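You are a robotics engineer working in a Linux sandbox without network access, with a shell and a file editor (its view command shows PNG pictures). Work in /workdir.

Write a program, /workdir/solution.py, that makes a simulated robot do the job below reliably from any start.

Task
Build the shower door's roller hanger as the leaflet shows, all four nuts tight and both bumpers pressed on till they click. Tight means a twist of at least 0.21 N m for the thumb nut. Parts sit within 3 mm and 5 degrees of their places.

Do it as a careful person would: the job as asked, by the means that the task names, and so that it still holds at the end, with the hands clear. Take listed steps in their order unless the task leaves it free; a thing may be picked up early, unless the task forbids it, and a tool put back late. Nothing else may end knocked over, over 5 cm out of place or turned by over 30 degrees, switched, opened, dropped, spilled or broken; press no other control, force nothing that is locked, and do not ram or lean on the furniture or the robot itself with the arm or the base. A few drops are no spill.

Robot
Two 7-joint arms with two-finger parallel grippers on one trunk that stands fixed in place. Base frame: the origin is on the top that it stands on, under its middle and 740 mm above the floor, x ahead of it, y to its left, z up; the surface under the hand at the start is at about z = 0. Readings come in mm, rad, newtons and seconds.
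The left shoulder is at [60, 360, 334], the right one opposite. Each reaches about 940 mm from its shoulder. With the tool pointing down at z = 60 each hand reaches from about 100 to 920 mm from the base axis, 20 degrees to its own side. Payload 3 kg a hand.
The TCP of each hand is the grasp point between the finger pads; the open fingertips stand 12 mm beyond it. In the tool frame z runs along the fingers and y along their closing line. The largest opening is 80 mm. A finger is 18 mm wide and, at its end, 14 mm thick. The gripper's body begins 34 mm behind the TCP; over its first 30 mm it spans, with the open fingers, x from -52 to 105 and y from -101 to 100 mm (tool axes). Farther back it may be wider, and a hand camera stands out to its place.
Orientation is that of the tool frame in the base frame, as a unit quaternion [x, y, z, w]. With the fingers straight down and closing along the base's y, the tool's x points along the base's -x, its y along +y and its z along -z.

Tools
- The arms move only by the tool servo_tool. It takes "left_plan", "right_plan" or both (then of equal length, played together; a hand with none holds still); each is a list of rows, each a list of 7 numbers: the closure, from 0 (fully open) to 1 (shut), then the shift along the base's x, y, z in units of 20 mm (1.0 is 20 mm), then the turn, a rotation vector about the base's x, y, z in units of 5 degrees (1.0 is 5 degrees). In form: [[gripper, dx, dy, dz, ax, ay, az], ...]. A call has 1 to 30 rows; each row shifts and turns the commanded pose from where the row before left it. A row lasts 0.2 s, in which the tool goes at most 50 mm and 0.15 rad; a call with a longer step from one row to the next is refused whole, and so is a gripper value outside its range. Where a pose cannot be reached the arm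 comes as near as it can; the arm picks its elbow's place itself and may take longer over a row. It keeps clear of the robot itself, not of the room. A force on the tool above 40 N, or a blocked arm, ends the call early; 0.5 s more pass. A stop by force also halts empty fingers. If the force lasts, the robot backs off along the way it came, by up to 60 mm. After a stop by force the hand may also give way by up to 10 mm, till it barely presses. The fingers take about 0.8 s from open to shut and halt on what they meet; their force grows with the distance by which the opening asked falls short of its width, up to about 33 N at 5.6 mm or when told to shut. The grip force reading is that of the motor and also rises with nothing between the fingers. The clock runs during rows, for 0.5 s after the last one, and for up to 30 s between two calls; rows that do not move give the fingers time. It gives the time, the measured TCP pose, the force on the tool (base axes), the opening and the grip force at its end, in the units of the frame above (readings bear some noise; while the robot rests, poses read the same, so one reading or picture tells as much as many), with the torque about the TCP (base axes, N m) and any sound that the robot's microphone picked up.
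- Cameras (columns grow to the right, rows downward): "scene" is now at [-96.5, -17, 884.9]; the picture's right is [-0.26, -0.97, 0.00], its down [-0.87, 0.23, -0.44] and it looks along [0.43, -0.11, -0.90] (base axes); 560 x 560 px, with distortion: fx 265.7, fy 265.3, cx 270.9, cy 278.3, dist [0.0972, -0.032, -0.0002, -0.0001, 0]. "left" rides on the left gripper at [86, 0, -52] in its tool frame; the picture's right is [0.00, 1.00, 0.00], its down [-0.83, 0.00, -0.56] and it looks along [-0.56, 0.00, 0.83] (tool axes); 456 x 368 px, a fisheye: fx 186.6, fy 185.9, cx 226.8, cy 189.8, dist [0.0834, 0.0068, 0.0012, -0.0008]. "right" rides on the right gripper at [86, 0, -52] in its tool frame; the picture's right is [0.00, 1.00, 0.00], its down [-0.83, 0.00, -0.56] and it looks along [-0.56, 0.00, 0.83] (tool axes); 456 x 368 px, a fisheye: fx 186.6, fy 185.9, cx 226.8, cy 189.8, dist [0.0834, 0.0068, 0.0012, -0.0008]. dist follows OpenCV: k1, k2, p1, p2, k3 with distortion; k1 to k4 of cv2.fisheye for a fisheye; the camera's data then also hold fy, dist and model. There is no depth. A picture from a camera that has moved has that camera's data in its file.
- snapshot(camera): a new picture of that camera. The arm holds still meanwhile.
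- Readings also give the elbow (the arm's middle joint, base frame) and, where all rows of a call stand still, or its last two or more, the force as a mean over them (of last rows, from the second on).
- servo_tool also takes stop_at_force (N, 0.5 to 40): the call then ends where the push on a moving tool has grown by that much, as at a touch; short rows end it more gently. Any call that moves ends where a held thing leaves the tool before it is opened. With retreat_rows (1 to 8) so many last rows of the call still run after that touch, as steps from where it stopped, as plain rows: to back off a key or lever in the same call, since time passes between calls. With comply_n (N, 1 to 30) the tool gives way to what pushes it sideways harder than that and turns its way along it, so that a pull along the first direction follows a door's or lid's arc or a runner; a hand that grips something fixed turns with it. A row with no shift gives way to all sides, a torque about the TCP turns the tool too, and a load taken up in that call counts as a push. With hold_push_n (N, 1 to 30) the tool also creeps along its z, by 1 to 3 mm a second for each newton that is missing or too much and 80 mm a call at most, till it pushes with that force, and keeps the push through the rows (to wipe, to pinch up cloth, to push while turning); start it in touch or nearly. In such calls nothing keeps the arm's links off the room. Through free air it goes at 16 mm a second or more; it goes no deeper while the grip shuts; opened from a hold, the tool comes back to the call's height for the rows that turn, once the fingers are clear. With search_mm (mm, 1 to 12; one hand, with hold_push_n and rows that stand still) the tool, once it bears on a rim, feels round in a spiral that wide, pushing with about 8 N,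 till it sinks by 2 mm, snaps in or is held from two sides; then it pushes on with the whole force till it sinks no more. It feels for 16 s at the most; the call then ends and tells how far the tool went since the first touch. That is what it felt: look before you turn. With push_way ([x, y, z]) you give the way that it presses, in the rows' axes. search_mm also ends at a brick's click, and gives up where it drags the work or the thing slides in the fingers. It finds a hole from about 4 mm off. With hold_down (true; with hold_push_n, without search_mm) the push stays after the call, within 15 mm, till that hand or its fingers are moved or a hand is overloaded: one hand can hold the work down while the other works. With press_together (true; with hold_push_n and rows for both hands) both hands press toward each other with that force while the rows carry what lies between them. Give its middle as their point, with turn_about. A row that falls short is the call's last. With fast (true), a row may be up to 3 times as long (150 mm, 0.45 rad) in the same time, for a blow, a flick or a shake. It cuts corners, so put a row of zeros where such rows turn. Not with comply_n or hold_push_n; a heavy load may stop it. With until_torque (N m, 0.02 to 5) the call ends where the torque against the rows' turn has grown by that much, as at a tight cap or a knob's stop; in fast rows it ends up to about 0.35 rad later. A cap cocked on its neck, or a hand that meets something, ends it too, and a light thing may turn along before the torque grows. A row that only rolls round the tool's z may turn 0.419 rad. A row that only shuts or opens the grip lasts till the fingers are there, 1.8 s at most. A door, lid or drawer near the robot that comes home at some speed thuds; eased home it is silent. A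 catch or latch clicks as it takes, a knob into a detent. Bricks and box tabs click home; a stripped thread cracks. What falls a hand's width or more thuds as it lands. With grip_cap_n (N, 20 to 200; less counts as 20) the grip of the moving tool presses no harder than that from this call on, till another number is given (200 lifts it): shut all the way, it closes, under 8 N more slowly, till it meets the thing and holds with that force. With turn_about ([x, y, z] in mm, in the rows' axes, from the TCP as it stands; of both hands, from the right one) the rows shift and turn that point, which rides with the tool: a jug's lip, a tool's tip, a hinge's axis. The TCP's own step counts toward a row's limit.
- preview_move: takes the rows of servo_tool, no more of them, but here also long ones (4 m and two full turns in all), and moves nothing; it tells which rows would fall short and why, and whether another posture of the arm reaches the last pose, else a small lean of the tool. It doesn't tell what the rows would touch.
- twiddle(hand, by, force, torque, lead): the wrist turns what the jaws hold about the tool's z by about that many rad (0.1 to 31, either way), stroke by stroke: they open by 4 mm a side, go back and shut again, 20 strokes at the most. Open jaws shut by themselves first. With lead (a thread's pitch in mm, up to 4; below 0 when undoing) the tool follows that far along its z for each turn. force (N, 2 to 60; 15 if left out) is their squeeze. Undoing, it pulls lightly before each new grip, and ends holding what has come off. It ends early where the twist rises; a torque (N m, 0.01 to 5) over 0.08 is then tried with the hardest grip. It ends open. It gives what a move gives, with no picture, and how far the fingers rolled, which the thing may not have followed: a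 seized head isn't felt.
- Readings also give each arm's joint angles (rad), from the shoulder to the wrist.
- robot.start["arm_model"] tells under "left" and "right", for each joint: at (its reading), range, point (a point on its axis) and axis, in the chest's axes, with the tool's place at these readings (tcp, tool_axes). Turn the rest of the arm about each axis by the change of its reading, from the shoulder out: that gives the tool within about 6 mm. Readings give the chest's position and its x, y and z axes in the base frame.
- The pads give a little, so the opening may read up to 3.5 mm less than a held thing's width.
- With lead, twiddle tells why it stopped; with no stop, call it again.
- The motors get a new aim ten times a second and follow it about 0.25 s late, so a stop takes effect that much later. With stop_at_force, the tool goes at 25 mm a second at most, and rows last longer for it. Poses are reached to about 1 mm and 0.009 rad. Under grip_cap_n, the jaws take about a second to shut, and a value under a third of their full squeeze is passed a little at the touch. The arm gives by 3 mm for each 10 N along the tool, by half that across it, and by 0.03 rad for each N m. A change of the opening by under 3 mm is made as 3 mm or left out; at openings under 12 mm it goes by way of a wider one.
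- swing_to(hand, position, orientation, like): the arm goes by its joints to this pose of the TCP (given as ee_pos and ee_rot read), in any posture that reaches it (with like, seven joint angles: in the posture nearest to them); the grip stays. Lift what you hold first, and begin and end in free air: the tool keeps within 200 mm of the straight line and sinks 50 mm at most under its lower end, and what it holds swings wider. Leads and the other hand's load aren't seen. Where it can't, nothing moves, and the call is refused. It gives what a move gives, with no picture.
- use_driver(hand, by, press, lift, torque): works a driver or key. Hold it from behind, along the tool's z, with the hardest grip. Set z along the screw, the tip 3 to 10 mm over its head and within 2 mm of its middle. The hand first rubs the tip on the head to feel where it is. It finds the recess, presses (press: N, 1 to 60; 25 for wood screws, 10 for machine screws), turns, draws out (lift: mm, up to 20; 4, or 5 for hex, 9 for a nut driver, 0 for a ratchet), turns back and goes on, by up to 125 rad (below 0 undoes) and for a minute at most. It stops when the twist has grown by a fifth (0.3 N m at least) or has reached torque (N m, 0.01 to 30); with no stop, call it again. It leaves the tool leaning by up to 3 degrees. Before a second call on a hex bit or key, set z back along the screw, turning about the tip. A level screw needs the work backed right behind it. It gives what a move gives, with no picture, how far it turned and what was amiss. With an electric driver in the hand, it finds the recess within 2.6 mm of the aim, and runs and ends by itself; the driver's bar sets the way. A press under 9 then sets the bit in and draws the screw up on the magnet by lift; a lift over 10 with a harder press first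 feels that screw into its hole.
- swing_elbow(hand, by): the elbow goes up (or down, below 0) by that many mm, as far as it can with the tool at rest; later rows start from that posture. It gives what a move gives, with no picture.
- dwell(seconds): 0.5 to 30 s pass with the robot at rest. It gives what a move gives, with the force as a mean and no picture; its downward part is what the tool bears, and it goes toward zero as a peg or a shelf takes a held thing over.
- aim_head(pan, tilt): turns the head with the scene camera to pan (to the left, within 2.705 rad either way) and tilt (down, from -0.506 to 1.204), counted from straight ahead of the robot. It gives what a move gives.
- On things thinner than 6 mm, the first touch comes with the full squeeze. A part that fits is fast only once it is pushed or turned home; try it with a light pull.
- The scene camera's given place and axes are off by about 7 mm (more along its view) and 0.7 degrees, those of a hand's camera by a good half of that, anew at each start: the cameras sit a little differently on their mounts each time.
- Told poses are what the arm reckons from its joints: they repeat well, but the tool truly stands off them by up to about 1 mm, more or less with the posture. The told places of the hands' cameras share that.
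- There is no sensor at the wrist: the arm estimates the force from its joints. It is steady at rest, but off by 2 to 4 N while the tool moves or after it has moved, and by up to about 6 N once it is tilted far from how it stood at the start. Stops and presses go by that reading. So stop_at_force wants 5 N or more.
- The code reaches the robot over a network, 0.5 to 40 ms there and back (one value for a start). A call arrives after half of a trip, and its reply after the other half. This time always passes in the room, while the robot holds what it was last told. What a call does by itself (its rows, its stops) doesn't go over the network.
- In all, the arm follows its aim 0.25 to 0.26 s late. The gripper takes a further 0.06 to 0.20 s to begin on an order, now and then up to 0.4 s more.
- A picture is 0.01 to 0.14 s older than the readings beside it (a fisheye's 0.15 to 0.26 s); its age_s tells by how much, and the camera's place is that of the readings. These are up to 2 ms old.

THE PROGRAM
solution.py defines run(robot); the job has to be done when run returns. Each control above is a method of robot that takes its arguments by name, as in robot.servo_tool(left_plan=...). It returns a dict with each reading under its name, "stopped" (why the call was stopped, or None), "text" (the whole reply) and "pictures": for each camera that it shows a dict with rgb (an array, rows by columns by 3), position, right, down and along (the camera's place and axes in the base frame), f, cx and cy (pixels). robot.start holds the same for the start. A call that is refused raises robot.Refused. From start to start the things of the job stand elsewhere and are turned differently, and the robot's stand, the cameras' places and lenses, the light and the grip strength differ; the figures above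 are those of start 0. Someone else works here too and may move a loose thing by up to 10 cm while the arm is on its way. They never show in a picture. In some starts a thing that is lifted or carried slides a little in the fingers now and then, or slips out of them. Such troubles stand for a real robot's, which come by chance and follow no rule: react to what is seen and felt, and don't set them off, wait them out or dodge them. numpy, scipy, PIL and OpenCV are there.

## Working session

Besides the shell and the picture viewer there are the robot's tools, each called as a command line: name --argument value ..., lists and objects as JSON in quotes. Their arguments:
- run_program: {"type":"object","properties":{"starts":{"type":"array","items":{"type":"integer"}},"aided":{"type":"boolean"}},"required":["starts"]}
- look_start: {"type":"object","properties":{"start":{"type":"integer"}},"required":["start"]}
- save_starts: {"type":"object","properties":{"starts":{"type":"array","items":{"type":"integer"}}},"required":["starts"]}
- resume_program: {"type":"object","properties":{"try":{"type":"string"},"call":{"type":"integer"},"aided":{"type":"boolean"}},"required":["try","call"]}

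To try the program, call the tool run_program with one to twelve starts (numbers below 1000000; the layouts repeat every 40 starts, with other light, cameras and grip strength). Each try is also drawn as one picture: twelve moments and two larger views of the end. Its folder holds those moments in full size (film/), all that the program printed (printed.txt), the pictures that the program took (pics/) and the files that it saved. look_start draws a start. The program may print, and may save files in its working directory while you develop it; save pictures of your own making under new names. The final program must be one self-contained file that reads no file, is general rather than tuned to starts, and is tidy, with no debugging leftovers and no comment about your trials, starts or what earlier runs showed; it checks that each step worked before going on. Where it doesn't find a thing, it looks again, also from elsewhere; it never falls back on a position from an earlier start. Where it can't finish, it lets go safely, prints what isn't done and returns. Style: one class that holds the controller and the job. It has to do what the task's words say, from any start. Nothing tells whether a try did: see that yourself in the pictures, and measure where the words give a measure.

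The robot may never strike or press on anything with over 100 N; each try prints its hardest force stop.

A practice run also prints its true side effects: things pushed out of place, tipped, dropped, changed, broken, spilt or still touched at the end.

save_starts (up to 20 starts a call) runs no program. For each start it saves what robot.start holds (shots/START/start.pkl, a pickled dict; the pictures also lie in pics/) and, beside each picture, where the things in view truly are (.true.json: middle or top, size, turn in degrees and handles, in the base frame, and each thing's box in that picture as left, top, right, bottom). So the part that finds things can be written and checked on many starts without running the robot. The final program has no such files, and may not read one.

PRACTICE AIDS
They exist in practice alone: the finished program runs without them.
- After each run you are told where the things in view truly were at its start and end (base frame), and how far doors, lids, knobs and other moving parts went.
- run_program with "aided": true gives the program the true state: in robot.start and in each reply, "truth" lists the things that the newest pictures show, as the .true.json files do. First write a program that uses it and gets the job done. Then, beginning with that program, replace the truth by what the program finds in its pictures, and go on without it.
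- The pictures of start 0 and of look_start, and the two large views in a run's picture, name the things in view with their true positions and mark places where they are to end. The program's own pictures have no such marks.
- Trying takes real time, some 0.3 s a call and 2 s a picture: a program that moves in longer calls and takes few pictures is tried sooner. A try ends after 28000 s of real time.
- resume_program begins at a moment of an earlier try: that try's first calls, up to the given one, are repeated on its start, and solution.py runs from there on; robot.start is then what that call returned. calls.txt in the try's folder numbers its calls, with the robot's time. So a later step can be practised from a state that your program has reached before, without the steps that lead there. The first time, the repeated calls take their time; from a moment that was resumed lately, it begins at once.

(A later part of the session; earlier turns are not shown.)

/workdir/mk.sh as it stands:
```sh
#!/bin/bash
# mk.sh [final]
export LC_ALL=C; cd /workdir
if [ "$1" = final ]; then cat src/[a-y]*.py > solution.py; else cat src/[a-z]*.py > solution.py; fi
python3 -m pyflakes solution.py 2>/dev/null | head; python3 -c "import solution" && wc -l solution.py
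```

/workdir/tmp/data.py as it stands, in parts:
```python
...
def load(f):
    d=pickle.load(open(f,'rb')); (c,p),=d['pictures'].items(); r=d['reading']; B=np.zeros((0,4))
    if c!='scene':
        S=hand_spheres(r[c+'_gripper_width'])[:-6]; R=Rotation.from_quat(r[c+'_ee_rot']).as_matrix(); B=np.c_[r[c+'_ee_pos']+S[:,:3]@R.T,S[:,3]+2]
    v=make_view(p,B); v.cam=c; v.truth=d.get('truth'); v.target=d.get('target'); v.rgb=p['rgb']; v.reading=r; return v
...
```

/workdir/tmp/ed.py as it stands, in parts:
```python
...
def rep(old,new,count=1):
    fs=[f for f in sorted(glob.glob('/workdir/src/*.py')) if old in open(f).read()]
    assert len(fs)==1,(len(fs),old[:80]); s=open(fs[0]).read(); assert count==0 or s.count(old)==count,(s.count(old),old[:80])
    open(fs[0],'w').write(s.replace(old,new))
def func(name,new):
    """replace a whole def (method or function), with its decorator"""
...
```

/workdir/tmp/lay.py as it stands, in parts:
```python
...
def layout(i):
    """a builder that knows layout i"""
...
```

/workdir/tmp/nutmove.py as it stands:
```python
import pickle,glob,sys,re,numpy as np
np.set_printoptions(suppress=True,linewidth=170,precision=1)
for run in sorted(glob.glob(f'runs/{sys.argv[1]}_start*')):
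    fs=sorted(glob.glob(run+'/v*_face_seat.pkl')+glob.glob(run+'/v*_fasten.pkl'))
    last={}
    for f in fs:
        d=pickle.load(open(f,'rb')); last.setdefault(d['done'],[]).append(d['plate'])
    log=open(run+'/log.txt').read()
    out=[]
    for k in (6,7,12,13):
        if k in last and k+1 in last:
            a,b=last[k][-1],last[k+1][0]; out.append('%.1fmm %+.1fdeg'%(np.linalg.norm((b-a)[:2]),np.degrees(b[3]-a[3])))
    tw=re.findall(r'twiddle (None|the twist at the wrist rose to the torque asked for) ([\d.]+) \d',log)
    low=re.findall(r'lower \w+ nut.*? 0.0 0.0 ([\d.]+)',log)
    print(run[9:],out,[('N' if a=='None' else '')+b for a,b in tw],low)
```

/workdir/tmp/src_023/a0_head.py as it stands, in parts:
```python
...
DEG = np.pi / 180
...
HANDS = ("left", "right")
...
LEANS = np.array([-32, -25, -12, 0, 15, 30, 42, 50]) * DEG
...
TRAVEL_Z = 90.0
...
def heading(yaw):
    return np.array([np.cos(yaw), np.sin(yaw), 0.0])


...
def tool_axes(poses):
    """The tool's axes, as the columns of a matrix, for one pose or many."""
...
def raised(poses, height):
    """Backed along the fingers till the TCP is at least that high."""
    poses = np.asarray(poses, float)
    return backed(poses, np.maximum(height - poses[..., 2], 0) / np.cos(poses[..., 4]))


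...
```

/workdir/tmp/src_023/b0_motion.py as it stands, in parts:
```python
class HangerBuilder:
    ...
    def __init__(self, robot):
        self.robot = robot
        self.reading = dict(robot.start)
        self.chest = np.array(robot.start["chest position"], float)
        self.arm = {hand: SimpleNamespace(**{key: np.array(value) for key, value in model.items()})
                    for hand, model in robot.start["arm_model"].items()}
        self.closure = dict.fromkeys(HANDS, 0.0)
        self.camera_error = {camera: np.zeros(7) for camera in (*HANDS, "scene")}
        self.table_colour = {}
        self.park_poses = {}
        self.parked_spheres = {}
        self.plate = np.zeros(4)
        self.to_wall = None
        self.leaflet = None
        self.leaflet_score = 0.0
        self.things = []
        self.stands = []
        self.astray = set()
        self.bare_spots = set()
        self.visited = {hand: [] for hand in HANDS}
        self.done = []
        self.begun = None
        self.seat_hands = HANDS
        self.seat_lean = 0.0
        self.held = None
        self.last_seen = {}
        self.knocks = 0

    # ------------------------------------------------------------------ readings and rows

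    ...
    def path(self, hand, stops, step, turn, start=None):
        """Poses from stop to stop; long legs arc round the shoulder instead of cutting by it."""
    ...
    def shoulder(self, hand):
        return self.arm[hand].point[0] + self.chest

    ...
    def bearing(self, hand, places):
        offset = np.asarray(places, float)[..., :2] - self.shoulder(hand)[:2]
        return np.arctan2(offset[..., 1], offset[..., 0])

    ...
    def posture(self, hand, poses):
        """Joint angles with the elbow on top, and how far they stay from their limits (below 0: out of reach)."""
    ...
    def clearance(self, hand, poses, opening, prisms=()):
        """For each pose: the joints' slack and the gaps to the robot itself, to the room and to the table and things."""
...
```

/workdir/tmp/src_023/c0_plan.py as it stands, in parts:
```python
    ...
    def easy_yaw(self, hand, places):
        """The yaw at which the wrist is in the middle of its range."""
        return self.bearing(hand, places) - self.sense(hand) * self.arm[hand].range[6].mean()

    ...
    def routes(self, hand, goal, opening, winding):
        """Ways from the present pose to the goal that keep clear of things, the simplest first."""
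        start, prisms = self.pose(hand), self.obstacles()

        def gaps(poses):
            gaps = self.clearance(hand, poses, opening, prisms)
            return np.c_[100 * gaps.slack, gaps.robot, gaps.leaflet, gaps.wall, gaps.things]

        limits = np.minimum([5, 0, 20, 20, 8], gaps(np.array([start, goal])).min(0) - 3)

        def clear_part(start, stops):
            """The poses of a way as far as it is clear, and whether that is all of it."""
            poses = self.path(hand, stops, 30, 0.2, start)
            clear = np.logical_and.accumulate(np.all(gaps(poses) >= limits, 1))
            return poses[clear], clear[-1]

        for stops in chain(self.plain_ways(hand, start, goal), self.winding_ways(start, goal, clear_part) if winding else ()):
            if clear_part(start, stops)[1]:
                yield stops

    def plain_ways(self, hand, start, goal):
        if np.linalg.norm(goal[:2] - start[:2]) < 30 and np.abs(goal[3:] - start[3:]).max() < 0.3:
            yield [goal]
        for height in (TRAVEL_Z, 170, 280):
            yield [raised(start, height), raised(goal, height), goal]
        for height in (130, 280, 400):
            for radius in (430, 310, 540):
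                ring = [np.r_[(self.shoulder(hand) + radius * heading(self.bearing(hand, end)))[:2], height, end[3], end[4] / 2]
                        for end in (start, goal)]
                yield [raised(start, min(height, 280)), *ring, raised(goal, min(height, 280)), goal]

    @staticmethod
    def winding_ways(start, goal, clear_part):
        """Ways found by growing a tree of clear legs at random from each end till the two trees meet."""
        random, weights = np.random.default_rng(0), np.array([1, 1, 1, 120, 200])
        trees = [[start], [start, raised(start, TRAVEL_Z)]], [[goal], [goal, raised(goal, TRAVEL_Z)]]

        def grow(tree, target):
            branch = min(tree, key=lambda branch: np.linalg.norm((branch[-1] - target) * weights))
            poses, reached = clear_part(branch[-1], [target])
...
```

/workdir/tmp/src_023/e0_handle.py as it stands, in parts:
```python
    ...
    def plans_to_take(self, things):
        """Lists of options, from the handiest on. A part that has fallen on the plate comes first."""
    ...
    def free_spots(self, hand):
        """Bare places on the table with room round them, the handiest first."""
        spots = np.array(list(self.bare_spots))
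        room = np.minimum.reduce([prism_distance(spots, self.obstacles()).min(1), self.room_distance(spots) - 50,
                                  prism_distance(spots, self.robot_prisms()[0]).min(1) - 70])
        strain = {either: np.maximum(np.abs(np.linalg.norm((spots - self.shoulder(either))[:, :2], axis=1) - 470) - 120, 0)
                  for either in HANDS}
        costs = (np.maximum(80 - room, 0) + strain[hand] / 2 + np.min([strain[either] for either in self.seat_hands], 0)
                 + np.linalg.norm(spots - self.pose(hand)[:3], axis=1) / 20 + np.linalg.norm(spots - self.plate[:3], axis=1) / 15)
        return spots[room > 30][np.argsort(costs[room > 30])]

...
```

```bash
cd /workdir/tmp && cat lay.py && cat > mast1.py <<'E'
from lay import *
b=layout(22)
print(b.leaflet,b.to_wall,b.park_poses)
for hand in HANDS:
    m=b.bearing(hand,np.array([-20,0.]))
    print(hand,m/DEG)
    for h in (130,200,300,400,500,600):
        for r in (200,230,260,290):
            out=[]
            for lean in (-25,0,25):
                bs=m+np.linspace(-40,40,17)*DEG
                poses=np.array([np.r_[(b.shoulder(hand)+r*heading(x))[:2],h,x,lean*DEG] for x in bs])
                g=b.clearance(hand,poses,40)
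                out.append('%5.2f %4.0f %4.0f'%(g.slack.min(),g.robot.min(),g.room.min()))
            print(h,r,' | '.join(out))
E
python3 mast1.py
```

```text
from views import *
import json
def truth(i):
    th={}
    for c in ['scene','left','right']:
        for t in json.load(open(f'/workdir/shots/{i}/pics/000_{c}.true.json'))['things']: th[(t['name'],tuple(t['centre']))]=t
    return list(th.values())
def as_thing(t):
    k=KIND[NAMES[t['name']]]
    axes=turned(t['yaw']*DEG)@(k.on_side if t['tilt']>45 else np.eye(3))
    return SimpleNamespace(kind=k,place=np.array(t['centre'],float),axes=axes,sure_of_ends=1,distance=100,score=1)
def layout(i):
    """a builder that knows layout i"""
    b=HangerBuilder(SimpleNamespace(start=pickle.load(open(f'/workdir/shots/{i}/start.pkl','rb'))))
    T=truth(i); b.get_bearings()
    b.things=[as_thing(t) for t in T if t['name'] in NAMES]; b.note_stands(); b.choose_park_poses()
    for h in HANDS:
        q=b.posture(h,b.park_poses[h][None])[0][0]
        b.reading.update({h+'_ee_pos':b.park_poses[h][:3],h+'_ee_rot':Rotation.from_matrix(tool_axes(b.park_poses[h])).as_quat(),h+'_joint angles':q})
    return b
[379.56 -87.56  -0.73] [ 0.71 -0.71] {'left': array([ 59.9 , 839.9 , 300.  ,   1.57,   0.  ]), 'right': array([ 209.9 , -100.29,  620.  ,    1.05,    0.  ])}
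left -102.51700770176909
130 200 -1.00  -87  339 | -0.32  -35  338 | -0.01   -7  312
130 230 -0.43  -66  315 | -0.22  -10  314 |  0.08  -37  288
130 260 -0.34  -32  291 | -0.12   20  290 |  0.17  -66  264
130 290 -0.25   -3  267 | -0.03   -2  266 |  0.26  -71  240
200 200 -1.00  -92  375 | -0.25   -6  375 |  0.04   -7  348
200 230 -0.57  -89  351 | -0.16   15  351 |  0.13  -37  324
200 260 -0.38  -38  327 | -0.08   28  327 |  0.22  -66  300
200 290 -0.28  -24  304 |  0.01   -2  303 |  0.31  -71  276
300 200 -0.29  -24  428 | -0.02   21  427 |  0.21   -7  401
300 230 -0.25   -2  404 |  0.03   50  403 |  0.28  -37  372
300 260 -0.20    7  380 |  0.10   28  379 |  0.36  -66  344
300 290 -0.13   25  356 |  0.16   -2  355 |  0.37  -71  315
400 200  0.02   21  480 |  0.25   67  480 |  0.37   -7  401
400 230  0.04   46  456 |  0.29   58  456 |  0.37  -37  372
400 260  0.07   55  432 |  0.34   28  431 |  0.37  -66  344
400 290  0.11   25  408 |  0.37   -2  402 |  0.37  -71  315
500 200  0.27  111  514 |  0.37   88  488 |  0.37   -7  401
500 230  0.34   85  485 |  0.37   58  460 |  0.37  -37  372
500 260  0.36   55  457 |  0.37   28  431 |  0.37  -66  344
500 290  0.37   25  428 |  0.37   -2  402 |  0.37  -95  315
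600 200  0.37  115  514 |  0.37   88  488 |  0.37   -7  401
600 230  0.37   85  485 |  0.37   58  460 |  0.37  -37  372
600 260  0.37   55  457 |  0.37   28  431 |  0.37  -66  344
600 290  0.37   25  428 |  0.37   -2  402 |  0.37  -71  315
right 102.51027465558421
130 200 -1.00  -87   -9 | -0.32  -35   -5 | -0.01   -7   95
130 230 -0.43  -65   88 | -0.22  -10   51 |  0.08  -36  101
130 260 -0.34  -32   95 | -0.12   20   88 |  0.17  -66  108
130 290 -0.24   -3  101 | -0.03   -2  108 |  0.27  -72  114
200 200 -1.00  -92 -132 | -0.25   -6  -99 |  0.04   -7   33
200 230 -0.56  -89 -156 | -0.16   15  -47 |  0.13  -36   67
200 260 -0.38  -38  -85 | -0.08   28    0 |  0.22  -66   94
200 290 -0.28  -24  -10 |  0.01   -2   41 |  0.31  -72  110
300 200 -0.29  -24 -174 | -0.02   21 -119 |  0.21   -7  -17
300 230 -0.25   -2 -161 |  0.03   50  -88 |  0.29  -36   16
300 260 -0.20    7 -137 |  0.10   28  -53 |  0.36  -66   47
300 290 -0.13   25 -100 |  0.16   -2  -18 |  0.38  -72   75
400 200  0.02   21 -174 |  0.25   67 -109 |  0.38   -7  -25
400 230  0.04   46 -152 |  0.29   58  -85 |  0.38  -36    3
400 260  0.07   55 -131 |  0.34   28  -59 |  0.38  -66   31
400 290  0.11   25 -107 |  0.38   -2  -31 |  0.38  -72   58
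500 200  0.27  111 -164 |  0.38   88  -96 |  0.38   -7  -10
500 230  0.34   85 -143 |  0.38   58  -70 |  0.38  -36   14
500 260  0.36   55 -119 |  0.38   28  -43 |  0.38  -66   39
500 290  0.38   25  -93 |  0.38   -2  -19 |  0.38  -72   64
600 200  0.38  115 -145 |  0.38   88  -75 |  0.38   -7    9
600 230  0.38   85 -125 |  0.38   58  -52 |  0.38  -36   35
600 260  0.38   55 -104 |  0.38   28  -27 |  0.38  -66   63
600 290  0.38   25  -80 |  0.38   -2   -1 |  0.38  -72   88
```

```bash
cd /workdir && python3 - <<'E'
import sys; sys.path.insert(0,'tmp')
from ed import *
rep('''                yield [raised(start, min(height, 280)), *ring, raised(goal, min(height, 280)), goal]
''','''                yield [raised(start, min(height, 280)), *ring, raised(goal, min(height, 280)), goal]
        drawn_in = [self.drawn_in(hand, end) for end in (start, goal)]
        for first, last in product((130, 280, 450), repeat=2):
            yield [raised(start, first), *drawn_in, raised(goal, last), goal]

    def drawn_in(self, hand, place):
        """The pose on the bearing of this place in which the arm is folded up enough to pass the head's mast."""
        bearing = self.bearing(hand, place)
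        return np.r_[(self.shoulder(hand) + 230 * heading(bearing))[:2], 450, bearing, 0]
''')
func('winding_ways','''    def winding_way(self, start, goal, clear_part):
        """A way found by growing a tree of clear legs at random from each end till the two trees meet, or None."""
        weights = np.array([1, 1, 1, 120, 200])
        trees = [[start], [start, raised(start, TRAVEL_Z)]], [[goal], [goal, raised(goal, TRAVEL_Z)]]

        def grow(tree, target):
            branch = min(tree, key=lambda branch: np.linalg.norm((branch[-1] - target) * weights))
            poses, reached = clear_part(branch[-1], [target])
            tree += [branch + [pose] for pose in poses[-1:]]
            return len(poses), reached
''') if False else None
E
grep -n "winding_ways" -B1 src/c0_plan.py; cat tmp/ed.py; cd tmp; python3 -c "
from lay import *
b=layout(22)
print(b.arm['left'].range,b.easy_yaw('left',np.array([500,360.])))"
```

```text
65-
66:        for stops in chain(self.plain_ways(hand, start, goal), self.winding_ways(start, goal, clear_part) if winding else ()):
--
89-    @staticmethod
90:    def winding_ways(start, goal, clear_part):
import glob
def rep(old,new,count=1):
    fs=[f for f in sorted(glob.glob('/workdir/src/*.py')) if old in open(f).read()]
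    assert len(fs)==1,(len(fs),old[:80]); s=open(fs[0]).read(); assert count==0 or s.count(old)==count,(s.count(old),old[:80])
    open(fs[0],'w').write(s.replace(old,new))
def func(name,new):
    """replace a whole def (method or function), with its decorator"""
    import re
    hit=[]
    for f in sorted(glob.glob('/workdir/src/[a-y]*.py')):
        s=open(f).read(); m=re.search(r'^(( *)@staticmethod\n)?( *)def '+name+r'\(',s,re.M)
        if m: hit.append((f,s,m))
    assert len(hit)==1,(name,len(hit)); f,s,m=hit[0]; ind=len(m.group(3))
    lines=s[m.end():].split('\n'); n=1
    while n<len(lines) and (not lines[n].strip() or len(lines[n])-len(lines[n].lstrip())>ind): n+=1
    while not lines[n-1].strip(): n-=1
    rest='\n'.join(lines[n:])
    open(f,'w').write(s[:m.start()]+(new.strip('\n')+'\n'+rest if new.strip() else rest.lstrip('\n')))
[[-2.86  2.86]
 [-1.73  1.73]
 [-2.86  2.86]
 [ 0.1   3.04]
 [-2.86  2.86]
 [-0.58  3.12]
 [-3.65  2.08]] -0.7851727789177937
```

```bash
cd /workdir && python3 - <<'E'
import sys; sys.path.insert(0,'tmp')
from ed import *
func('winding_ways','''    def winding_ways(self, hand, start, goal, clear_part):
        """Ways found by growing a tree of clear legs at random from each end till the two trees meet."""
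        def grow(tree, target):
            branch = min(tree, key=lambda branch: np.linalg.norm((branch[-1] - target) * [1, 1, 1, 120, 200]))
            poses, reached = clear_part(branch[-1], [target])
            tree += [branch + [pose] for pose in poses[-1:]]
            return len(poses), reached

        trees = None
        for turn in range(500):
            trees = trees or [[[end], [end, raised(end, TRAVEL_Z)]] for end in (start, goal)]
            tree, other = trees[turn % 2], trees[1 - turn % 2]
            target = tree[self.random.integers(len(tree))][-1]
            if self.random.random() < 0.2:
                target = self.drawn_in(hand, target)
            else:
                target = target + self.random.normal(size=5) * [130, 130, 110, 0.6, 0.35]
                target[2], target[4] = np.clip(target[2], TRAVEL_Z, 600), np.clip(target[4], LEANS[0], LEANS[-1])
            if grow(tree, target)[0] and grow(other, tree[-1][-1])[1]:
                way, stops, trees = trees[0][-1] + trees[1][-1][-2::-1], [], None
                while len(way) > 1:
                    way = way[next((i for i in range(len(way) - 1, 1, -1) if clear_part(way[0], [way[i]])[1]), 1):]
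                    stops.append(way[0])
                yield stops
''')
rep('self.winding_ways(start, goal, clear_part) if winding else ()','self.winding_ways(hand, start, goal, clear_part) if winding else ()')
rep('''        self.knocks = 0
''','''        self.knocks = 0
        self.random = np.random.default_rng(0)
''')
rep('''        spots = np.array(list(self.bare_spots))
''','''        spots = np.array([spot for spot in self.bare_spots if spot[0] > self.shoulder(hand)[0]])
''')
rep('"""Bare places on the table with room round them, the handiest first."""','"""Bare places on the table before the robot with room round them, the handiest first."""')
E
./mk.sh; cd tmp; cat > mast2.py <<'E'
from lay import *
def put(b,h,p):
    q=b.posture(h,p[None])[0][0]
    b.reading.update({h+'_ee_pos':p[:3],h+'_ee_rot':Rotation.from_matrix(tool_axes(p)).as_quat(),h+'_joint angles':q})
b=layout(22)
b.seat_hands=['right']
for th in [t for t in b.things if t.place[0]<60]:
    print('==',th.kind.name,th.place)
    for n,plan in enumerate(b.plans_to_take([th])):
        if not plan: continue
        for hand in HANDS:
            opts=sorted([o for o in plan if o.hand==hand],key=lambda o:o.cost)[:10]
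            if not opts: continue
            t0=time.process_time()
            plain=[next(b.routes(hand,o.stops[0],o.opening,False),None) for o in opts]
            print(' plan',n,hand,' '.join('%d/%d:%.0f%s'%(*(o.stops[1,3:]/DEG),o.cost,'' if r is None else '*%d'%len(r)) for o,r in zip(opts,plain)),'cpu %.0f'%(time.process_time()-t0))
            if all(r is None for r in plain):
                t0=time.process_time(); r=next(b.routes(hand,opts[0].stops[0],opts[0].opening,True),None)
                print('     winding',None if r is None else len(r),'cpu %.0f'%(time.process_time()-t0))
E
timeout 550 python3 mast2.py
```

```text
1690 solution.py
== nut [   6. -188.    6.]
 plan 4 right 46/42:9*3 242/-32:9 121/29:12 cpu 1
 plan 5 left 31/42:13*3 31/42:14*3 31/29:14*3 31/42:15*3 31/29:16*3 -148/-25:18*3 24/42:20*3 cpu 0
 plan 5 right 129/29:9 46/42:9*3 242/-32:9 62/29:11*3 46/42:11*3 249/-32:11 39/42:11*3 129/42:11 129/29:12 39/42:12*3 cpu 2
 plan 6 left 29/50:8*3 29/42:10*3 -202/55:11 -202/50:12 22/50:13*3 cpu 1
 plan 6 right 150/55:6 150/50:7 322/-32:10 150/42:10 29/50:10*3 315/-32:10 157/55:10 142/42:11 157/50:12 142/50:12 cpu 3
== nut [-12. -95.   6.]
 plan 4 right 212/42:9 227/29:9 227/42:10 212/50:10 227/50:10 212/29:12 cpu 2
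     winding None cpu 7
 plan 5 left -154/50:9 -154/50:10 -154/55:10 -42/29:10*3 -154/55:11 -42/29:11*3 -154/50:11 -147/55:11 -42/29:12*3 -49/29:12*3 cpu 3
 plan 5 right 212/42:8 220/42:8 227/29:8 227/42:9 235/42:9 220/29:9 220/50:9 235/29:9 212/50:9 227/50:9 cpu 4
     winding None cpu 6
 plan 6 left -157/55:3 -157/50:3 -149/55:5 -165/55:6 -149/50:7 -165/50:8 -142/55:10 -157/42:11 -172/55:11 -165/42:11 cpu 5
     winding 3 cpu 6
 plan 6 right 210/42:6 217/42:6 225/42:8 202/42:8 195/50:10 195/42:13 187/55:13 cpu 3
     winding None cpu 7
== bumper [  29. -141.    9.]
 plan 5 left 0/29:30*3 -7/29:30*3 0/42:31*3 -52/29:31 -7/42:31*3 0/29:31*3 8/29:32*3 -7/29:32*3 -14/29:32*3 -21/14:32*3 cpu 1
 plan 5 right 75/29:31 0/42:34*3 75/29:35 248/-25:35 8/42:35*3 0/42:35*3 195/42:36 8/42:37*3 52/29:37 225/-25:37*3 cpu 2
 plan 6 left -180/-25:4*3 -187/-25:4*3 0/42:4*3 -7/42:4*3 0/50:4*3 7/42:5*3 -172/-25:5*3 -7/50:5*3 7/50:5*3 -180/-32:6*3 cpu 0
 plan 6 right 0/50:7*3 7/42:7*3 7/50:7*3 -7/50:7*3 0/55:8*3 187/50:9 -7/55:9*3 7/55:9*3 187/42:9 187/55:9 cpu 1
== nut [-112.   60.    6.]
 plan 4 left -165/29:4*5 -165/42:4*5 -150/42:5*5 -165/50:6*5 -180/42:6*5 -180/29:6*5 -30/0:6*5 -45/0:6*5 -150/50:6*5 -180/50:6*5 cpu 3
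 plan 4 right 165/42:4 165/50:4 150/42:4 179/42:4 195/29:5 150/50:5 134/42:5 179/29:5 179/50:5 195/42:5 cpu 4
     winding None cpu 7
 plan 5 left -165/29:4*5 -165/42:4*5 -157/42:4*5 -157/29:5*5 -172/29:5*5 -172/42:5*5 -157/50:5*5 -150/42:5*5 -165/50:5*5 -180/42:6*5 cpu 3
 plan 5 right 172/42:4 165/42:4 157/42:4 165/50:4 157/50:4 150/42:4 142/42:4 179/42:4 172/50:5 187/29:5 cpu 4
     winding None cpu 7
 plan 6 left -157/50:1*5 -157/55:1*5 -149/55:1*5 -157/42:1*5 -165/50:1*5 -165/55:1*5 -165/42:2*5 -149/50:2*5 -172/50:2*5 -172/55:2*5 cpu 4
 plan 6 right 165/55:1 165/50:1 157/50:1 157/55:1 172/50:1 172/55:1 165/42:1 157/42:1 172/42:1 150/42:2 cpu 4
     winding None cpu 7
== bumper [ 11. 142.   9.]
 plan 5 left -313/-25:15 -313/-25:17 -313/-32:17 -313/-25:19 1/42:33*3 1/50:34*3 -133/29:34 -185/42:34*5 1/42:34*3 -193/42:35*5 cpu 3
 plan 5 right 226/-25:27 189/-25:28*3 46/29:29 9/29:29*3 196/-25:30*3 226/-25:30 219/-25:30*3 1/42:30*3 9/42:30*3 1/29:30*3 cpu 1
 plan 6 left 0/55:6*3 0/50:6*3 7/55:8*3 -187/50:8*5 -7/55:8*3 -187/55:8*5 -7/50:8*3 -187/42:8*5 -7/42:8*3 -180/50:8*5 cpu 2
 plan 6 right 0/55:4*3 0/50:4*3 0/42:4*3 187/-25:5*3 180/-25:5*3 172/-32:5*3 7/42:5*3 180/-32:5*3 7/50:5*3 7/55:5*3 cpu 0
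```

```bash
cd /workdir && python3 tmp/an7.py 023 | tail -30; python3 tmp/nutmove.py 023 | tail -14; grep -h "STOPPED" runs/023_*/log.txt | grep -v twiddle | cut -c1-220 | head; grep -c "lower" runs/023_*/log.txt
```

```text
_start1 left  r 4 pin err [ 1.34 -1.04] needed probe [ 0.88 -0.46] tries 2 7.75 ('1.2', '0.0', '1.25') yaw 255
_start1 right r 5 pin err [-1.02  0.08] needed probe [-0.29 -0.31] tries 1 1.49 ('0.0', '0.0', '1.49') yaw 90
start10 left  r 4 pin err [ 0.6  -0.21] needed probe [0.46 0.22] tries 1 0.83 ('0.0', '0.0', '0.83') yaw 240
start10 right r 5 pin err [0.19 0.28] needed probe [0.38 0.29] tries 1 1.06 ('0.0', '0.0', '1.06') yaw 90
_start2 left  l 4 pin err [ 0.25 -0.94] needed probe [ 0.23 -0.62] tries 1 1.05 ('0.0', '0.0', '1.05') yaw 270
_start2 right r 5 pin err [ 0.9  -0.99] needed probe [ 0.51 -0.53] tries 1 1.02 ('0.0', '0.0', '1.02') yaw 90
start24 left  r 4 pin err [0.67 0.24] needed probe [ 0.25 -0.41] tries 1 1.36 ('0.0', '0.0', '1.36') yaw 240
start24 right l 5 pin err [-0.91 -0.36] needed probe [-0.2  -0.32] tries 1 1.29 ('0.0', '0.0', '1.29') yaw 120
start25 left  l 4 pin err [0.07 0.11] needed probe [1.01 0.04] tries 1 2.55 ('0.0', '0.0', '2.55') yaw 270
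start25 right l 5 pin err [-0.49 -0.53] needed probe [-0.34 -0.01] tries 1 1.06 ('0.0', '0.0', '1.06') yaw 120
start26 left  r 4 pin err [0.51 0.89] needed probe [ 0.46 -0.11] tries 1 0.96 ('0.0', '0.0', '0.96') yaw 300
start26 right l 5 pin err [-0.56  2.08] needed probe [0.76 0.97] tries 1 1.67 ('0.0', '0.0', '1.67') yaw 255
start26 right l 5 pin err [0.32 1.41] needed probe [1.48 1.13] tries 1 1.67 ('0.0', '0.0', '1.67') yaw 300
start38 left  r 4 pin err [-0.47 -0.3 ] needed probe [ 0.65 -0.34] tries 1 0.87 ('0.0', '0.0', '0.87') yaw 300
start38 right l 5 pin err [ 0.18 -0.67] needed probe [ 0.85 -0.  ] tries 1 1.42 ('0.0', '0.0', '1.42') yaw 255
start38 right l 5 pin err [-0.3  -1.04] needed probe [-0.24 -0.81] tries 1 1.42 ('0.0', '0.0', '1.42') yaw 300
_start4 left  r 4 pin err [0.23 0.13] needed probe [0.2 0.7] tries 1 0.52 ('0.0', '0.0', '0.52') yaw 256
_start4 right r 5 pin err [ 0.84 -0.48] needed probe [ 0.43 -0.31] tries 1 1.14 ('0.0', '0.0', '1.14') yaw 90
_start6 left  r 4 pin err [-0.57  0.11] needed probe [-0.85  0.25] tries 1 0.92 ('0.0', '0.0', '0.92') yaw 240
_start6 right r 5 pin err [ 1.53 -0.19] needed probe [ 0.91 -0.07] tries 1 0.38 ('0.0', '0.0', '0.38') yaw 90
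_start8 left  r 4 pin err [ 0.39 -0.19] needed probe [0.36 0.31] tries 2 8.37 ('1.2', '0.0', '0.97') yaw 255
_start8 right l 5 pin err [-0.27 -0.95] needed probe [ 1.03 -0.03] tries 1 0.64 ('0.0', '0.0', '0.64') yaw 120
_start9 left  l 4 pin err [-0.74  0.02] needed probe [0.98 0.08] tries 1 2.78 ('0.0', '0.0', '2.78') yaw 270
_start9 right l 5 pin err [0.05 0.14] needed probe [1.04 0.12] tries 2 8.14 ('1.2', '0.0', '1.24') yaw 120
start1 ['0.9mm -0.2deg', '0.6mm -0.4deg', '0.5mm -0.1deg', '0.5mm +0.1deg'] ['0.0', 'N0.59', '0.02', '0.31', 'N0.59', '0.02'] ['7.42', '6.73', '8.14', '6.67']
start10 ['0.8mm -0.5deg', '1.0mm -0.3deg', '1.2mm -0.8deg', '0.9mm -1.1deg'] ['0.33', '0.31', '0.02', '0.02'] ['7.28', '7.1', '7.17', '7.58']
start2 ['0.8mm -0.2deg', '0.4mm -0.3deg', '1.0mm -0.7deg', '0.4mm -0.3deg'] ['0.21', '0.16', '0.02', '0.02'] ['7.13', '7.17', '7.59', '7.39']
start22 ['1.3mm -0.0deg', '0.8mm -0.7deg'] ['0.33', '0.02', 'N0.59', '0.0'] ['7.41', '9.91', '6.77']
start24 ['0.5mm -0.6deg', '0.6mm -0.0deg', '0.3mm +0.1deg', '1.6mm -0.8deg'] ['0.02', '0.02', '0.26', '0.33'] ['6.96', '7.16', '7.13', '7.32']
start25 ['0.5mm +0.1deg', '1.1mm -0.1deg', '0.2mm +0.2deg', '0.6mm -0.6deg'] ['N0.59', 'N0.59', '0.33', 'N0.59', '0.31', 'N0.59', '0.04', '0.04'] ['5.93', '6.66', '6.74', '7.18']
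start26 ['0.6mm +0.2deg', '0.6mm -1.6deg', '0.9mm -0.2deg', '0.3mm -0.6deg'] ['0.04', '0.02', '0.17', '0.02'] ['6.8', '7.43', '6.71', '11.0']
start38 ['0.3mm -0.1deg', '0.4mm +0.3deg', '0.3mm -0.3deg', '0.8mm -0.4deg'] ['N0.59', '0.02', '0.02', '0.02', '0.33'] ['6.75', '7.1', '7.17', '7.13']
start4 ['0.6mm -0.8deg', '0.8mm -0.8deg', '1.3mm -0.4deg', '0.6mm -0.1deg'] ['0.0', '0.02', '0.02', '0.02'] ['6.85', '7.65', '7.09', '7.18']
start6 ['1.2mm -0.1deg', '0.9mm +0.2deg', '0.3mm +0.0deg', '1.1mm -0.8deg'] ['0.31', 'N0.59', '0.02', '0.02', 'N0.59', '0.16'] ['7.86', '6.8', '7.47', '6.29']
start8 ['0.4mm +0.0deg', '0.8mm -0.6deg', '0.2mm -0.3deg', '0.6mm -0.2deg'] ['0.04', '0.02', '0.02', '0.02'] ['6.91', '7.17', '7.14', '6.78']
start9 ['0.6mm -0.7deg', '0.3mm -0.3deg', '0.8mm -0.3deg', '1.4mm -0.7deg'] ['N0.59', '0.0', '0.02', '0.04', '0.02'] ['7.12', '7.31', '7.42', '7.97']
197 #110 STOPPED servo_tool stopped in row 4 (right hand): the held thing left the tool; the commanded pose is now the measured  t 197.8 [61.2, 839.7, 300.9] [0.6, -1.5, -1.1] [47.9, 390.1, 659.0] [302.6, 339.4, 78.3] [0
347 #228 STOPPED servo_tool stopped in row 6 (right hand): the held thing left the tool; the commanded pose is now the measured  t 348.9 [59.9, 839.4, 300.4] [0.9, 0.2, 0.1] [35.0, 390.0, 658.2] [379.6, 206.5, 89.7] [1.8
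1082 #685 STOPPED servo_tool stopped in row 5 (left hand): the held thing left the tool; the commanded pose is now the measured o t 1084.7 [255.2, -173.5, 89.8] [0.0, -0.8, 1.1] [257.0, 222.0, 555.0] [60.2, -839.6, 299.7
218 #135 STOPPED servo_tool stopped in row 5 (right hand): the held thing left the tool; the commanded pose is now the measured  t 220.0 [60.0, 840.1, 299.0] [-0.2, 1.0, 0.0] [56.1, 391.0, 659.1] [471.7, 73.5, 90.3] [0.2
325 #219 STOPPED servo_tool stopped in row 10 (left hand): the held thing left the tool; the commanded pose is now the measured  t 327.2 [448.1, 103.8, 90.1] [-0.1, 0.4, -0.3] [227.0, 335.1, 613.0] [60.2, -839.4, 298.8] 
287 #200 STOPPED servo_tool stopped in row 5 (right hand): the held thing left the tool; the commanded pose is now the measured  t 288.9 [60.9, 839.0, 300.7] [1.9, -2.1, -1.0] [47.1, 388.9, 659.0] [260.5, 232.4, 90.4] [1
494 #348 STOPPED servo_tool stopped in row 5 (right hand): the held thing left the tool; the commanded pose is now the measured  t 495.2 [60.9, 838.9, 300.3] [1.9, -1.4, -0.1] [46.0, 389.1, 659.0] [449.4, -104.1, 80.7] [
runs/023_start1/log.txt:20
runs/023_start10/log.txt:16
runs/023_start2/log.txt:16
runs/023_start22/log.txt:21
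runs/023_start24/log.txt:28
runs/023_start25/log.txt:22
runs/023_start26/log.txt:25
runs/023_start38/log.txt:18
runs/023_start4/log.txt:22
runs/023_start6/log.txt:18
runs/023_start8/log.txt:21
runs/023_start9/log.txt:19
```

```bash
cd /workdir && for r in runs/023_*; do echo $r; grep "lower" $r/log.txt | awk '{n=NF; name=""; for(i=4;i<=n-4;i++) name=name" "$i; c[name]++} END {for(k in c) if (c[k]>1) printf "   %s x%d;", k, c[k]; print ""}'; done; grep -h "twiddle" runs/023_*/log.txt | grep -v STOPPED | cut -d' ' -f3-12 | sed 's/[0-9.-]\+//g' | sort | uniq -c; grep -h " push " runs/023_*/log.txt | cut -d' ' -f3- | awk '{print $2, $4,$5}' | sort | uniq -c
```

```text
runs/023_start1
    left bumper x2;    right sleeve (clamp studs) x2;    gasket (clamp studs) x3;
runs/023_start10

runs/023_start2

runs/023_start22
    right nut (axle stud) x2;    right sleeve (clamp studs) x5;    gasket (clamp studs) x4;
runs/023_start24
    right sleeve (clamp studs) x3;    right bush (axle stud) x7;    right washer (axle stud) x5;
runs/023_start25
    left bush (axle stud) x2;    gasket (clamp studs) x3;    left sleeve (clamp studs) x4;
runs/023_start26
    right sleeve (clamp studs) x4;    gasket (clamp studs) x2;    right bush (axle stud) x5;    right nut (clamp studs) x2;
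runs/023_start38
    left sleeve (clamp studs) x3;
runs/023_start4
    right sleeve (clamp studs) x7;
runs/023_start6
    right sleeve (clamp studs) x3;
runs/023_start8
    left bumper x2;    left sleeve (clamp studs) x5;
runs/023_start9
    left bush (axle stud) x3;    right bumper x2;
      1 twiddle None   [     
      1 twiddle None   [     ]
      5 twiddle None   [    ]
      3 twiddle None   [   ]
      1 twiddle None   [  ]
     47 twiddle the twist at the wrist rose to the torque
     22 25 snap 
```

```bash
cd /workdir && cat tmp/moved.py; cd tmp; for r in ../runs/023_* ../runs/020_*; do echo $r; python3 moved.py $r 2>&1 | cut -c1-150| head -5; done
```

```text
import pickle,glob,sys,numpy as np,json
run=sys.argv[1]; n=int(run.split('start')[-1])
seen={}
for f in sorted(glob.glob(run+'/v*.pkl')):
    d=pickle.load(open(f,'rb'))
    for t in d['truth']:
        L=seen.setdefault(t['name'],[]); c=np.array(t['centre'])
        if not any(np.linalg.norm(c-o)<3 for o in L):
            L.append(c); print(f.split('/')[-1],d['reading']['t'],t['name'],t['centre'],t['yaw'],t['tilt'])
../runs/023_start1
v001_calibrate.pkl 14.3 gasket strip [277.0, -218.0, 14.0] -86.0 0
v001_calibrate.pkl 14.3 clamp bar [347.0, -212.0, 15.0] -86.0 0
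v001_calibrate.pkl 14.3 axle bush [381.0, 536.0, 10.0] 113.0 0
v001_calibrate.pkl 14.3 door roller [197.0, 212.0, 8.0] 1.0 0
v001_calibrate.pkl 14.3 thick washer [406.0, 398.0, 21.0] -74.0 0
../runs/023_start10
v001_calibrate.pkl 12.5 gasket strip [424.0, -251.0, 14.0] -96.0 0
v001_calibrate.pkl 12.5 clamp bar [494.0, -258.0, 15.0] -96.0 0
v001_calibrate.pkl 12.5 axle bush [302.0, 339.0, 10.0] -166.0 0
v001_calibrate.pkl 12.5 door roller [278.0, 482.0, 8.0] -23.0 0
v001_calibrate.pkl 12.5 thick washer [483.0, 209.0, 21.0] -71.0 0
../runs/023_start2
v001_calibrate.pkl 12.5 gasket strip [326.0, -278.0, 14.0] -77.0 0
v001_calibrate.pkl 12.5 clamp bar [395.0, -262.0, 15.0] -77.0 0
v001_calibrate.pkl 12.5 axle bush [236.0, 424.0, 10.0] 21.0 0
v001_calibrate.pkl 12.5 door roller [424.0, 232.0, 8.0] 129.0 0
v001_calibrate.pkl 12.5 thick washer [360.0, 364.0, 21.0] -53.0 0
../runs/023_start22
v001_calibrate.pkl 12.6 gasket strip [98.0, -182.0, 14.0] -130.0 0
v001_calibrate.pkl 12.6 clamp bar [152.0, -227.0, 15.0] -130.0 0
v001_calibrate.pkl 12.6 axle bush [612.0, 268.0, 10.0] 26.0 0
v001_calibrate.pkl 12.6 door roller [505.0, 149.0, 8.0] -68.0 0
v001_calibrate.pkl 12.6 thick washer [438.0, 52.0, 21.0] -127.0 0
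../runs/023_start24
v001_calibrate.pkl 11.6 gasket strip [324.0, -311.0, 14.0] -76.0 0
v001_calibrate.pkl 11.6 clamp bar [391.0, -294.0, 15.0] -76.0 0
v001_calibrate.pkl 11.6 axle bush [202.0, 259.0, 10.0] 178.0 0
v001_calibrate.pkl 11.6 door roller [407.0, 303.0, 8.0] 28.0 0
v001_calibrate.pkl 11.6 thick washer [403.0, 221.0, 21.0] -103.0 0
../runs/023_start25
v001_calibrate.pkl 11.5 gasket strip [417.0, -273.0, 14.0] -94.0 0
v001_calibrate.pkl 11.5 clamp bar [487.0, -277.0, 15.0] -94.0 0
v001_calibrate.pkl 11.5 axle bush [176.0, -23.0, 10.0] 168.0 0
v001_calibrate.pkl 11.5 door roller [391.0, 392.0, 8.0] 58.0 0
v001_calibrate.pkl 11.5 thick washer [462.0, 275.0, 21.0] -76.0 0
../runs/023_start26
v001_calibrate.pkl 10.8 gasket strip [401.0, -556.0, 14.0] -80.0 0
v001_calibrate.pkl 10.8 clamp bar [470.0, -544.0, 15.0] -80.0 0
v001_calibrate.pkl 10.8 axle bush [365.0, 43.0, 10.0] -20.0 0
v001_calibrate.pkl 10.8 door roller [184.0, 18.0, 8.0] 48.0 0
v001_calibrate.pkl 10.8 thick washer [352.0, -22.0, 21.0] -56.0 0
../runs/023_start38
v001_calibrate.pkl 9.9 gasket strip [370.0, -482.0, 14.0] -76.0 0
v001_calibrate.pkl 9.9 clamp bar [437.0, -465.0, 15.0] -76.0 0
v001_calibrate.pkl 9.9 axle bush [481.0, -250.0, 10.0] -65.0 0
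v001_calibrate.pkl 9.9 door roller [110.0, -239.0, 8.0] -169.0 0
v001_calibrate.pkl 9.9 thick washer [517.0, 35.0, 21.0] -111.0 0
../runs/023_start4
v001_calibrate.pkl 14.1 gasket strip [337.0, -242.0, 14.0] -80.0 0
v001_calibrate.pkl 14.1 clamp bar [406.0, -230.0, 15.0] -80.0 0
v001_calibrate.pkl 14.1 axle bush [227.0, 500.0, 10.0] -2.0 0
v001_calibrate.pkl 14.1 door roller [225.0, 243.0, 8.0] 54.0 0
v001_calibrate.pkl 14.1 thick washer [351.0, 372.0, 21.0] -125.0 0
../runs/023_start6
v001_calibrate.pkl 13.5 gasket strip [391.0, -214.0, 14.0] -110.0 0
v001_calibrate.pkl 13.5 clamp bar [457.0, -238.0, 15.0] -110.0 0
v001_calibrate.pkl 13.5 axle bush [308.0, 298.0, 10.0] 125.0 0
v001_calibrate.pkl 13.5 door roller [334.0, 492.0, 8.0] -124.0 0
v001_calibrate.pkl 13.5 thick washer [480.0, 299.0, 21.0] -55.0 0
../runs/023_start8
v001_calibrate.pkl 12.5 gasket strip [339.0, -68.0, 14.0] -102.0 0
v001_calibrate.pkl 12.5 clamp bar [407.0, -83.0, 15.0] -102.0 0
v001_calibrate.pkl 12.5 axle bush [463.0, 206.0, 10.0] -115.0 0
v001_calibrate.pkl 12.5 door roller [255.0, 394.0, 8.0] -80.0 0
v001_calibrate.pkl 12.5 thick washer [492.0, 435.0, 21.0] -82.0 0
../runs/023_start9
v001_calibrate.pkl 10.8 gasket strip [391.0, -254.0, 14.0] -76.0 0
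v001_calibrate.pkl 10.8 clamp bar [459.0, -238.0, 15.0] -76.0 0
v001_calibrate.pkl 10.8 axle bush [280.0, 355.0, 10.0] -45.0 0
v001_calibrate.pkl 10.8 door roller [450.0, 19.0, 8.0] 151.0 0
v001_calibrate.pkl 10.8 thick washer [445.0, 309.0, 21.0] -101.0 0
../runs/020_start1
v001_calibrate.pkl 14.0 gasket strip [277.0, -218.0, 14.0] -86.0 0
v001_calibrate.pkl 14.0 clamp bar [347.0, -212.0, 15.0] -86.0 0
v001_calibrate.pkl 14.0 axle bush [381.0, 536.0, 10.0] 113.0 0
v001_calibrate.pkl 14.0 door roller [197.0, 212.0, 8.0] 1.0 0
v001_calibrate.pkl 14.0 thick washer [406.0, 398.0, 21.0] -74.0 0
../runs/020_start12
v001_calibrate.pkl 13.0 gasket strip [343.0, -189.0, 14.0] -68.0 0
v001_calibrate.pkl 13.0 clamp bar [408.0, -163.0, 15.0] -68.0 0
v001_calibrate.pkl 13.0 axle bush [446.0, 283.0, 10.0] 19.0 0
v001_calibrate.pkl 13.0 door roller [161.0, -81.0, 8.0] 72.0 0
v001_calibrate.pkl 13.0 thick washer [336.0, 316.0, 21.0] -64.0 0
../runs/020_start14
v001_calibrate.pkl 12.1 gasket strip [409.0, -186.0, 14.0] -90.0 0
v001_calibrate.pkl 12.1 clamp bar [479.0, -186.0, 15.0] -90.0 0
v001_calibrate.pkl 12.1 axle bush [437.0, 238.0, 10.0] 92.0 0
v001_calibrate.pkl 12.1 door roller [185.0, 137.0, 8.0] -107.0 0
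v001_calibrate.pkl 12.1 thick washer [354.0, 285.0, 21.0] -79.0 0
../runs/020_start19
v001_calibrate.pkl 10.6 gasket strip [299.0, -358.0, 14.0] -111.0 0
v001_calibrate.pkl 10.6 clamp bar [364.0, -384.0, 15.0] -111.0 0
v001_calibrate.pkl 10.6 axle bush [162.0, 290.0, 10.0] 178.0 0
v001_calibrate.pkl 10.6 door roller [120.0, 86.0, 8.0] 28.0 0
v001_calibrate.pkl 10.6 thick washer [463.0, 146.0, 21.0] -83.0 0
../runs/020_start22
v001_calibrate.pkl 10.5 gasket strip [98.0, -182.0, 14.0] -130.0 0
v001_calibrate.pkl 10.5 clamp bar [152.0, -227.0, 15.0] -130.0 0
v001_calibrate.pkl 10.5 axle bush [612.0, 268.0, 10.0] 26.0 0
v001_calibrate.pkl 10.5 door roller [505.0, 149.0, 8.0] -68.0 0
v001_calibrate.pkl 10.5 thick washer [438.0, 52.0, 21.0] -127.0 0
../runs/020_start26
v001_calibrate.pkl 10.6 gasket strip [401.0, -556.0, 14.0] -80.0 0
v001_calibrate.pkl 10.6 clamp bar [470.0, -544.0, 15.0] -80.0 0
v001_calibrate.pkl 10.6 axle bush [365.0, 43.0, 10.0] -20.0 0
v001_calibrate.pkl 10.6 door roller [184.0, 18.0, 8.0] 48.0 0
v001_calibrate.pkl 10.6 thick washer [352.0, -22.0, 21.0] -56.0 0
../runs/020_start28
v001_calibrate.pkl 12.3 gasket strip [339.0, -271.0, 14.0] -80.0 0
v001_calibrate.pkl 12.3 clamp bar [408.0, -259.0, 15.0] -80.0 0
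v001_calibrate.pkl 12.3 axle bush [500.0, 242.0, 10.0] 112.0 0
v001_calibrate.pkl 12.3 door roller [96.0, 213.0, 8.0] -101.0 0
v001_calibrate.pkl 12.3 thick washer [366.0, 223.0, 21.0] -122.0 0
../runs/020_start29
v001_calibrate.pkl 11.0 gasket strip [384.0, -318.0, 14.0] -93.0 0
v001_calibrate.pkl 11.0 clamp bar [454.0, -322.0, 15.0] -93.0 0
v001_calibrate.pkl 11.0 axle bush [159.0, 103.0, 10.0] -91.0 0
v001_calibrate.pkl 11.0 door roller [609.0, 289.0, 8.0] -3.0 0
v001_calibrate.pkl 11.0 thick washer [466.0, 160.0, 21.0] -123.0 0
../runs/020_start3
v001_calibrate.pkl 13.3 gasket strip [344.0, -148.0, 14.0] -118.0 0
v001_calibrate.pkl 13.3 clamp bar [406.0, -181.0, 15.0] -118.0 0
v001_calibrate.pkl 13.3 axle bush [383.0, 274.0, 10.0] 143.0 0
v001_calibrate.pkl 13.3 door roller [75.0, 85.0, 8.0] 134.0 0
v001_calibrate.pkl 13.3 thick washer [264.0, 388.0, 21.0] -58.0 0
../runs/020_start4
v001_calibrate.pkl 13.8 gasket strip [337.0, -242.0, 14.0] -80.0 0
v001_calibrate.pkl 13.8 clamp bar [406.0, -230.0, 15.0] -80.0 0
v001_calibrate.pkl 13.8 axle bush [227.0, 500.0, 10.0] -2.0 0
v001_calibrate.pkl 13.8 door roller [225.0, 243.0, 8.0] 54.0 0
v001_calibrate.pkl 13.8 thick washer [351.0, 372.0, 21.0] -125.0 0
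../runs/020_start5
v001_calibrate.pkl 10.5 gasket strip [361.0, -254.0, 14.0] -70.0 0
v001_calibrate.pkl 10.5 clamp bar [427.0, -230.0, 15.0] -70.0 0
v001_calibrate.pkl 10.5 axle bush [184.0, -172.0, 10.0] 124.0 0
v001_calibrate.pkl 10.5 door roller [490.0, -44.0, 8.0] -15.0 0
v001_calibrate.pkl 10.5 thick washer [421.0, 256.0, 21.0] -74.0 0
../runs/020_start7
v001_calibrate.pkl 12.3 gasket strip [301.0, -252.0, 14.0] -116.0 0
v001_calibrate.pkl 12.3 clamp bar [364.0, -282.0, 15.0] -116.0 0
v001_calibrate.pkl 12.3 axle bush [383.0, 231.0, 10.0] 94.0 0
v001_calibrate.pkl 12.3 door roller [208.0, 240.0, 8.0] 73.0 0
v001_calibrate.pkl 12.3 thick washer [477.0, 292.0, 21.0] -66.0 0
```

```bash
cd /workdir && cat > tmp/moved2.py <<'E'
import pickle,glob,sys,numpy as np
for run in sorted(glob.glob('/workdir/runs/%s_*'%sys.argv[1])):
    seen={}; out=[]
    for f in sorted(glob.glob(run+'/v*.pkl')):
        d=pickle.load(open(f,'rb'))
        for t in d['truth']:
            L=seen.setdefault(t['name'],[]); c=np.array(t['centre'])
            if not any(np.linalg.norm(c-o)<5 for o in L):
                L.append(c); p=d['plate']; loc=(c[:2]-p[:2])@np.array([[np.cos(p[3]),-np.sin(p[3])],[np.sin(p[3]),np.cos(p[3])]])
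                if d['who'] not in('calibrate','set_down') and not(abs(loc[0])<56 and abs(loc[1])<120) and (c[2]<30 or t['name']=='leaflet') and (d['done'] or d['who']!='look_from'):
                    out.append('%s@%.0f:%s %s'%(f.split('/')[-1][:4],d['reading']['t'],t['name'].split()[-1],c.astype(int).tolist()))
    print(run.split('/')[-1],'; '.join(out))
E
python3 tmp/moved2.py 023 | cut -c1-420
```

```text
023_start1 v063@1029:rest [313, -215, 6]; v064@1046:block [415, 369, 12]
023_start10 
023_start2 v036@355:washer [384, 235, 3]; v072@1091:bumper [152, -234, 11]; v079@1155:rest [360, -270, 6]
023_start22 v014@144:bush [263, 190, 10]
023_start24 v014@124:block [396, 192, 12]; v017@166:bush [166, 213, 10]
023_start25 v016@153:leaflet [652, -63, 133]; v023@224:roller [467, 83, 8]; v034@332:washer [457, 138, 3]; v053@750:rest [452, -275, 6]
023_start26 v020@151:rest [436, -550, 6]; v022@184:leaflet [652, -275, 133]
023_start38 v013@79:bush [441, -317, 10]; v013@79:leaflet [664, -219, 133]; v081@1157:tray [310, 1020, 13]
023_start4 v046@616:rest [371, -236, 6]; v049@641:block [334, 347, 12]
023_start6 v018@154:bush [529, 324, 10]
023_start8 
023_start9 v025@222:bush [199, 38, 10]; v048@500:nut [443, -99, 6]; v052@632:rest [425, -246, 6]; v076@1060:leaflet [664, 62, 133]
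```

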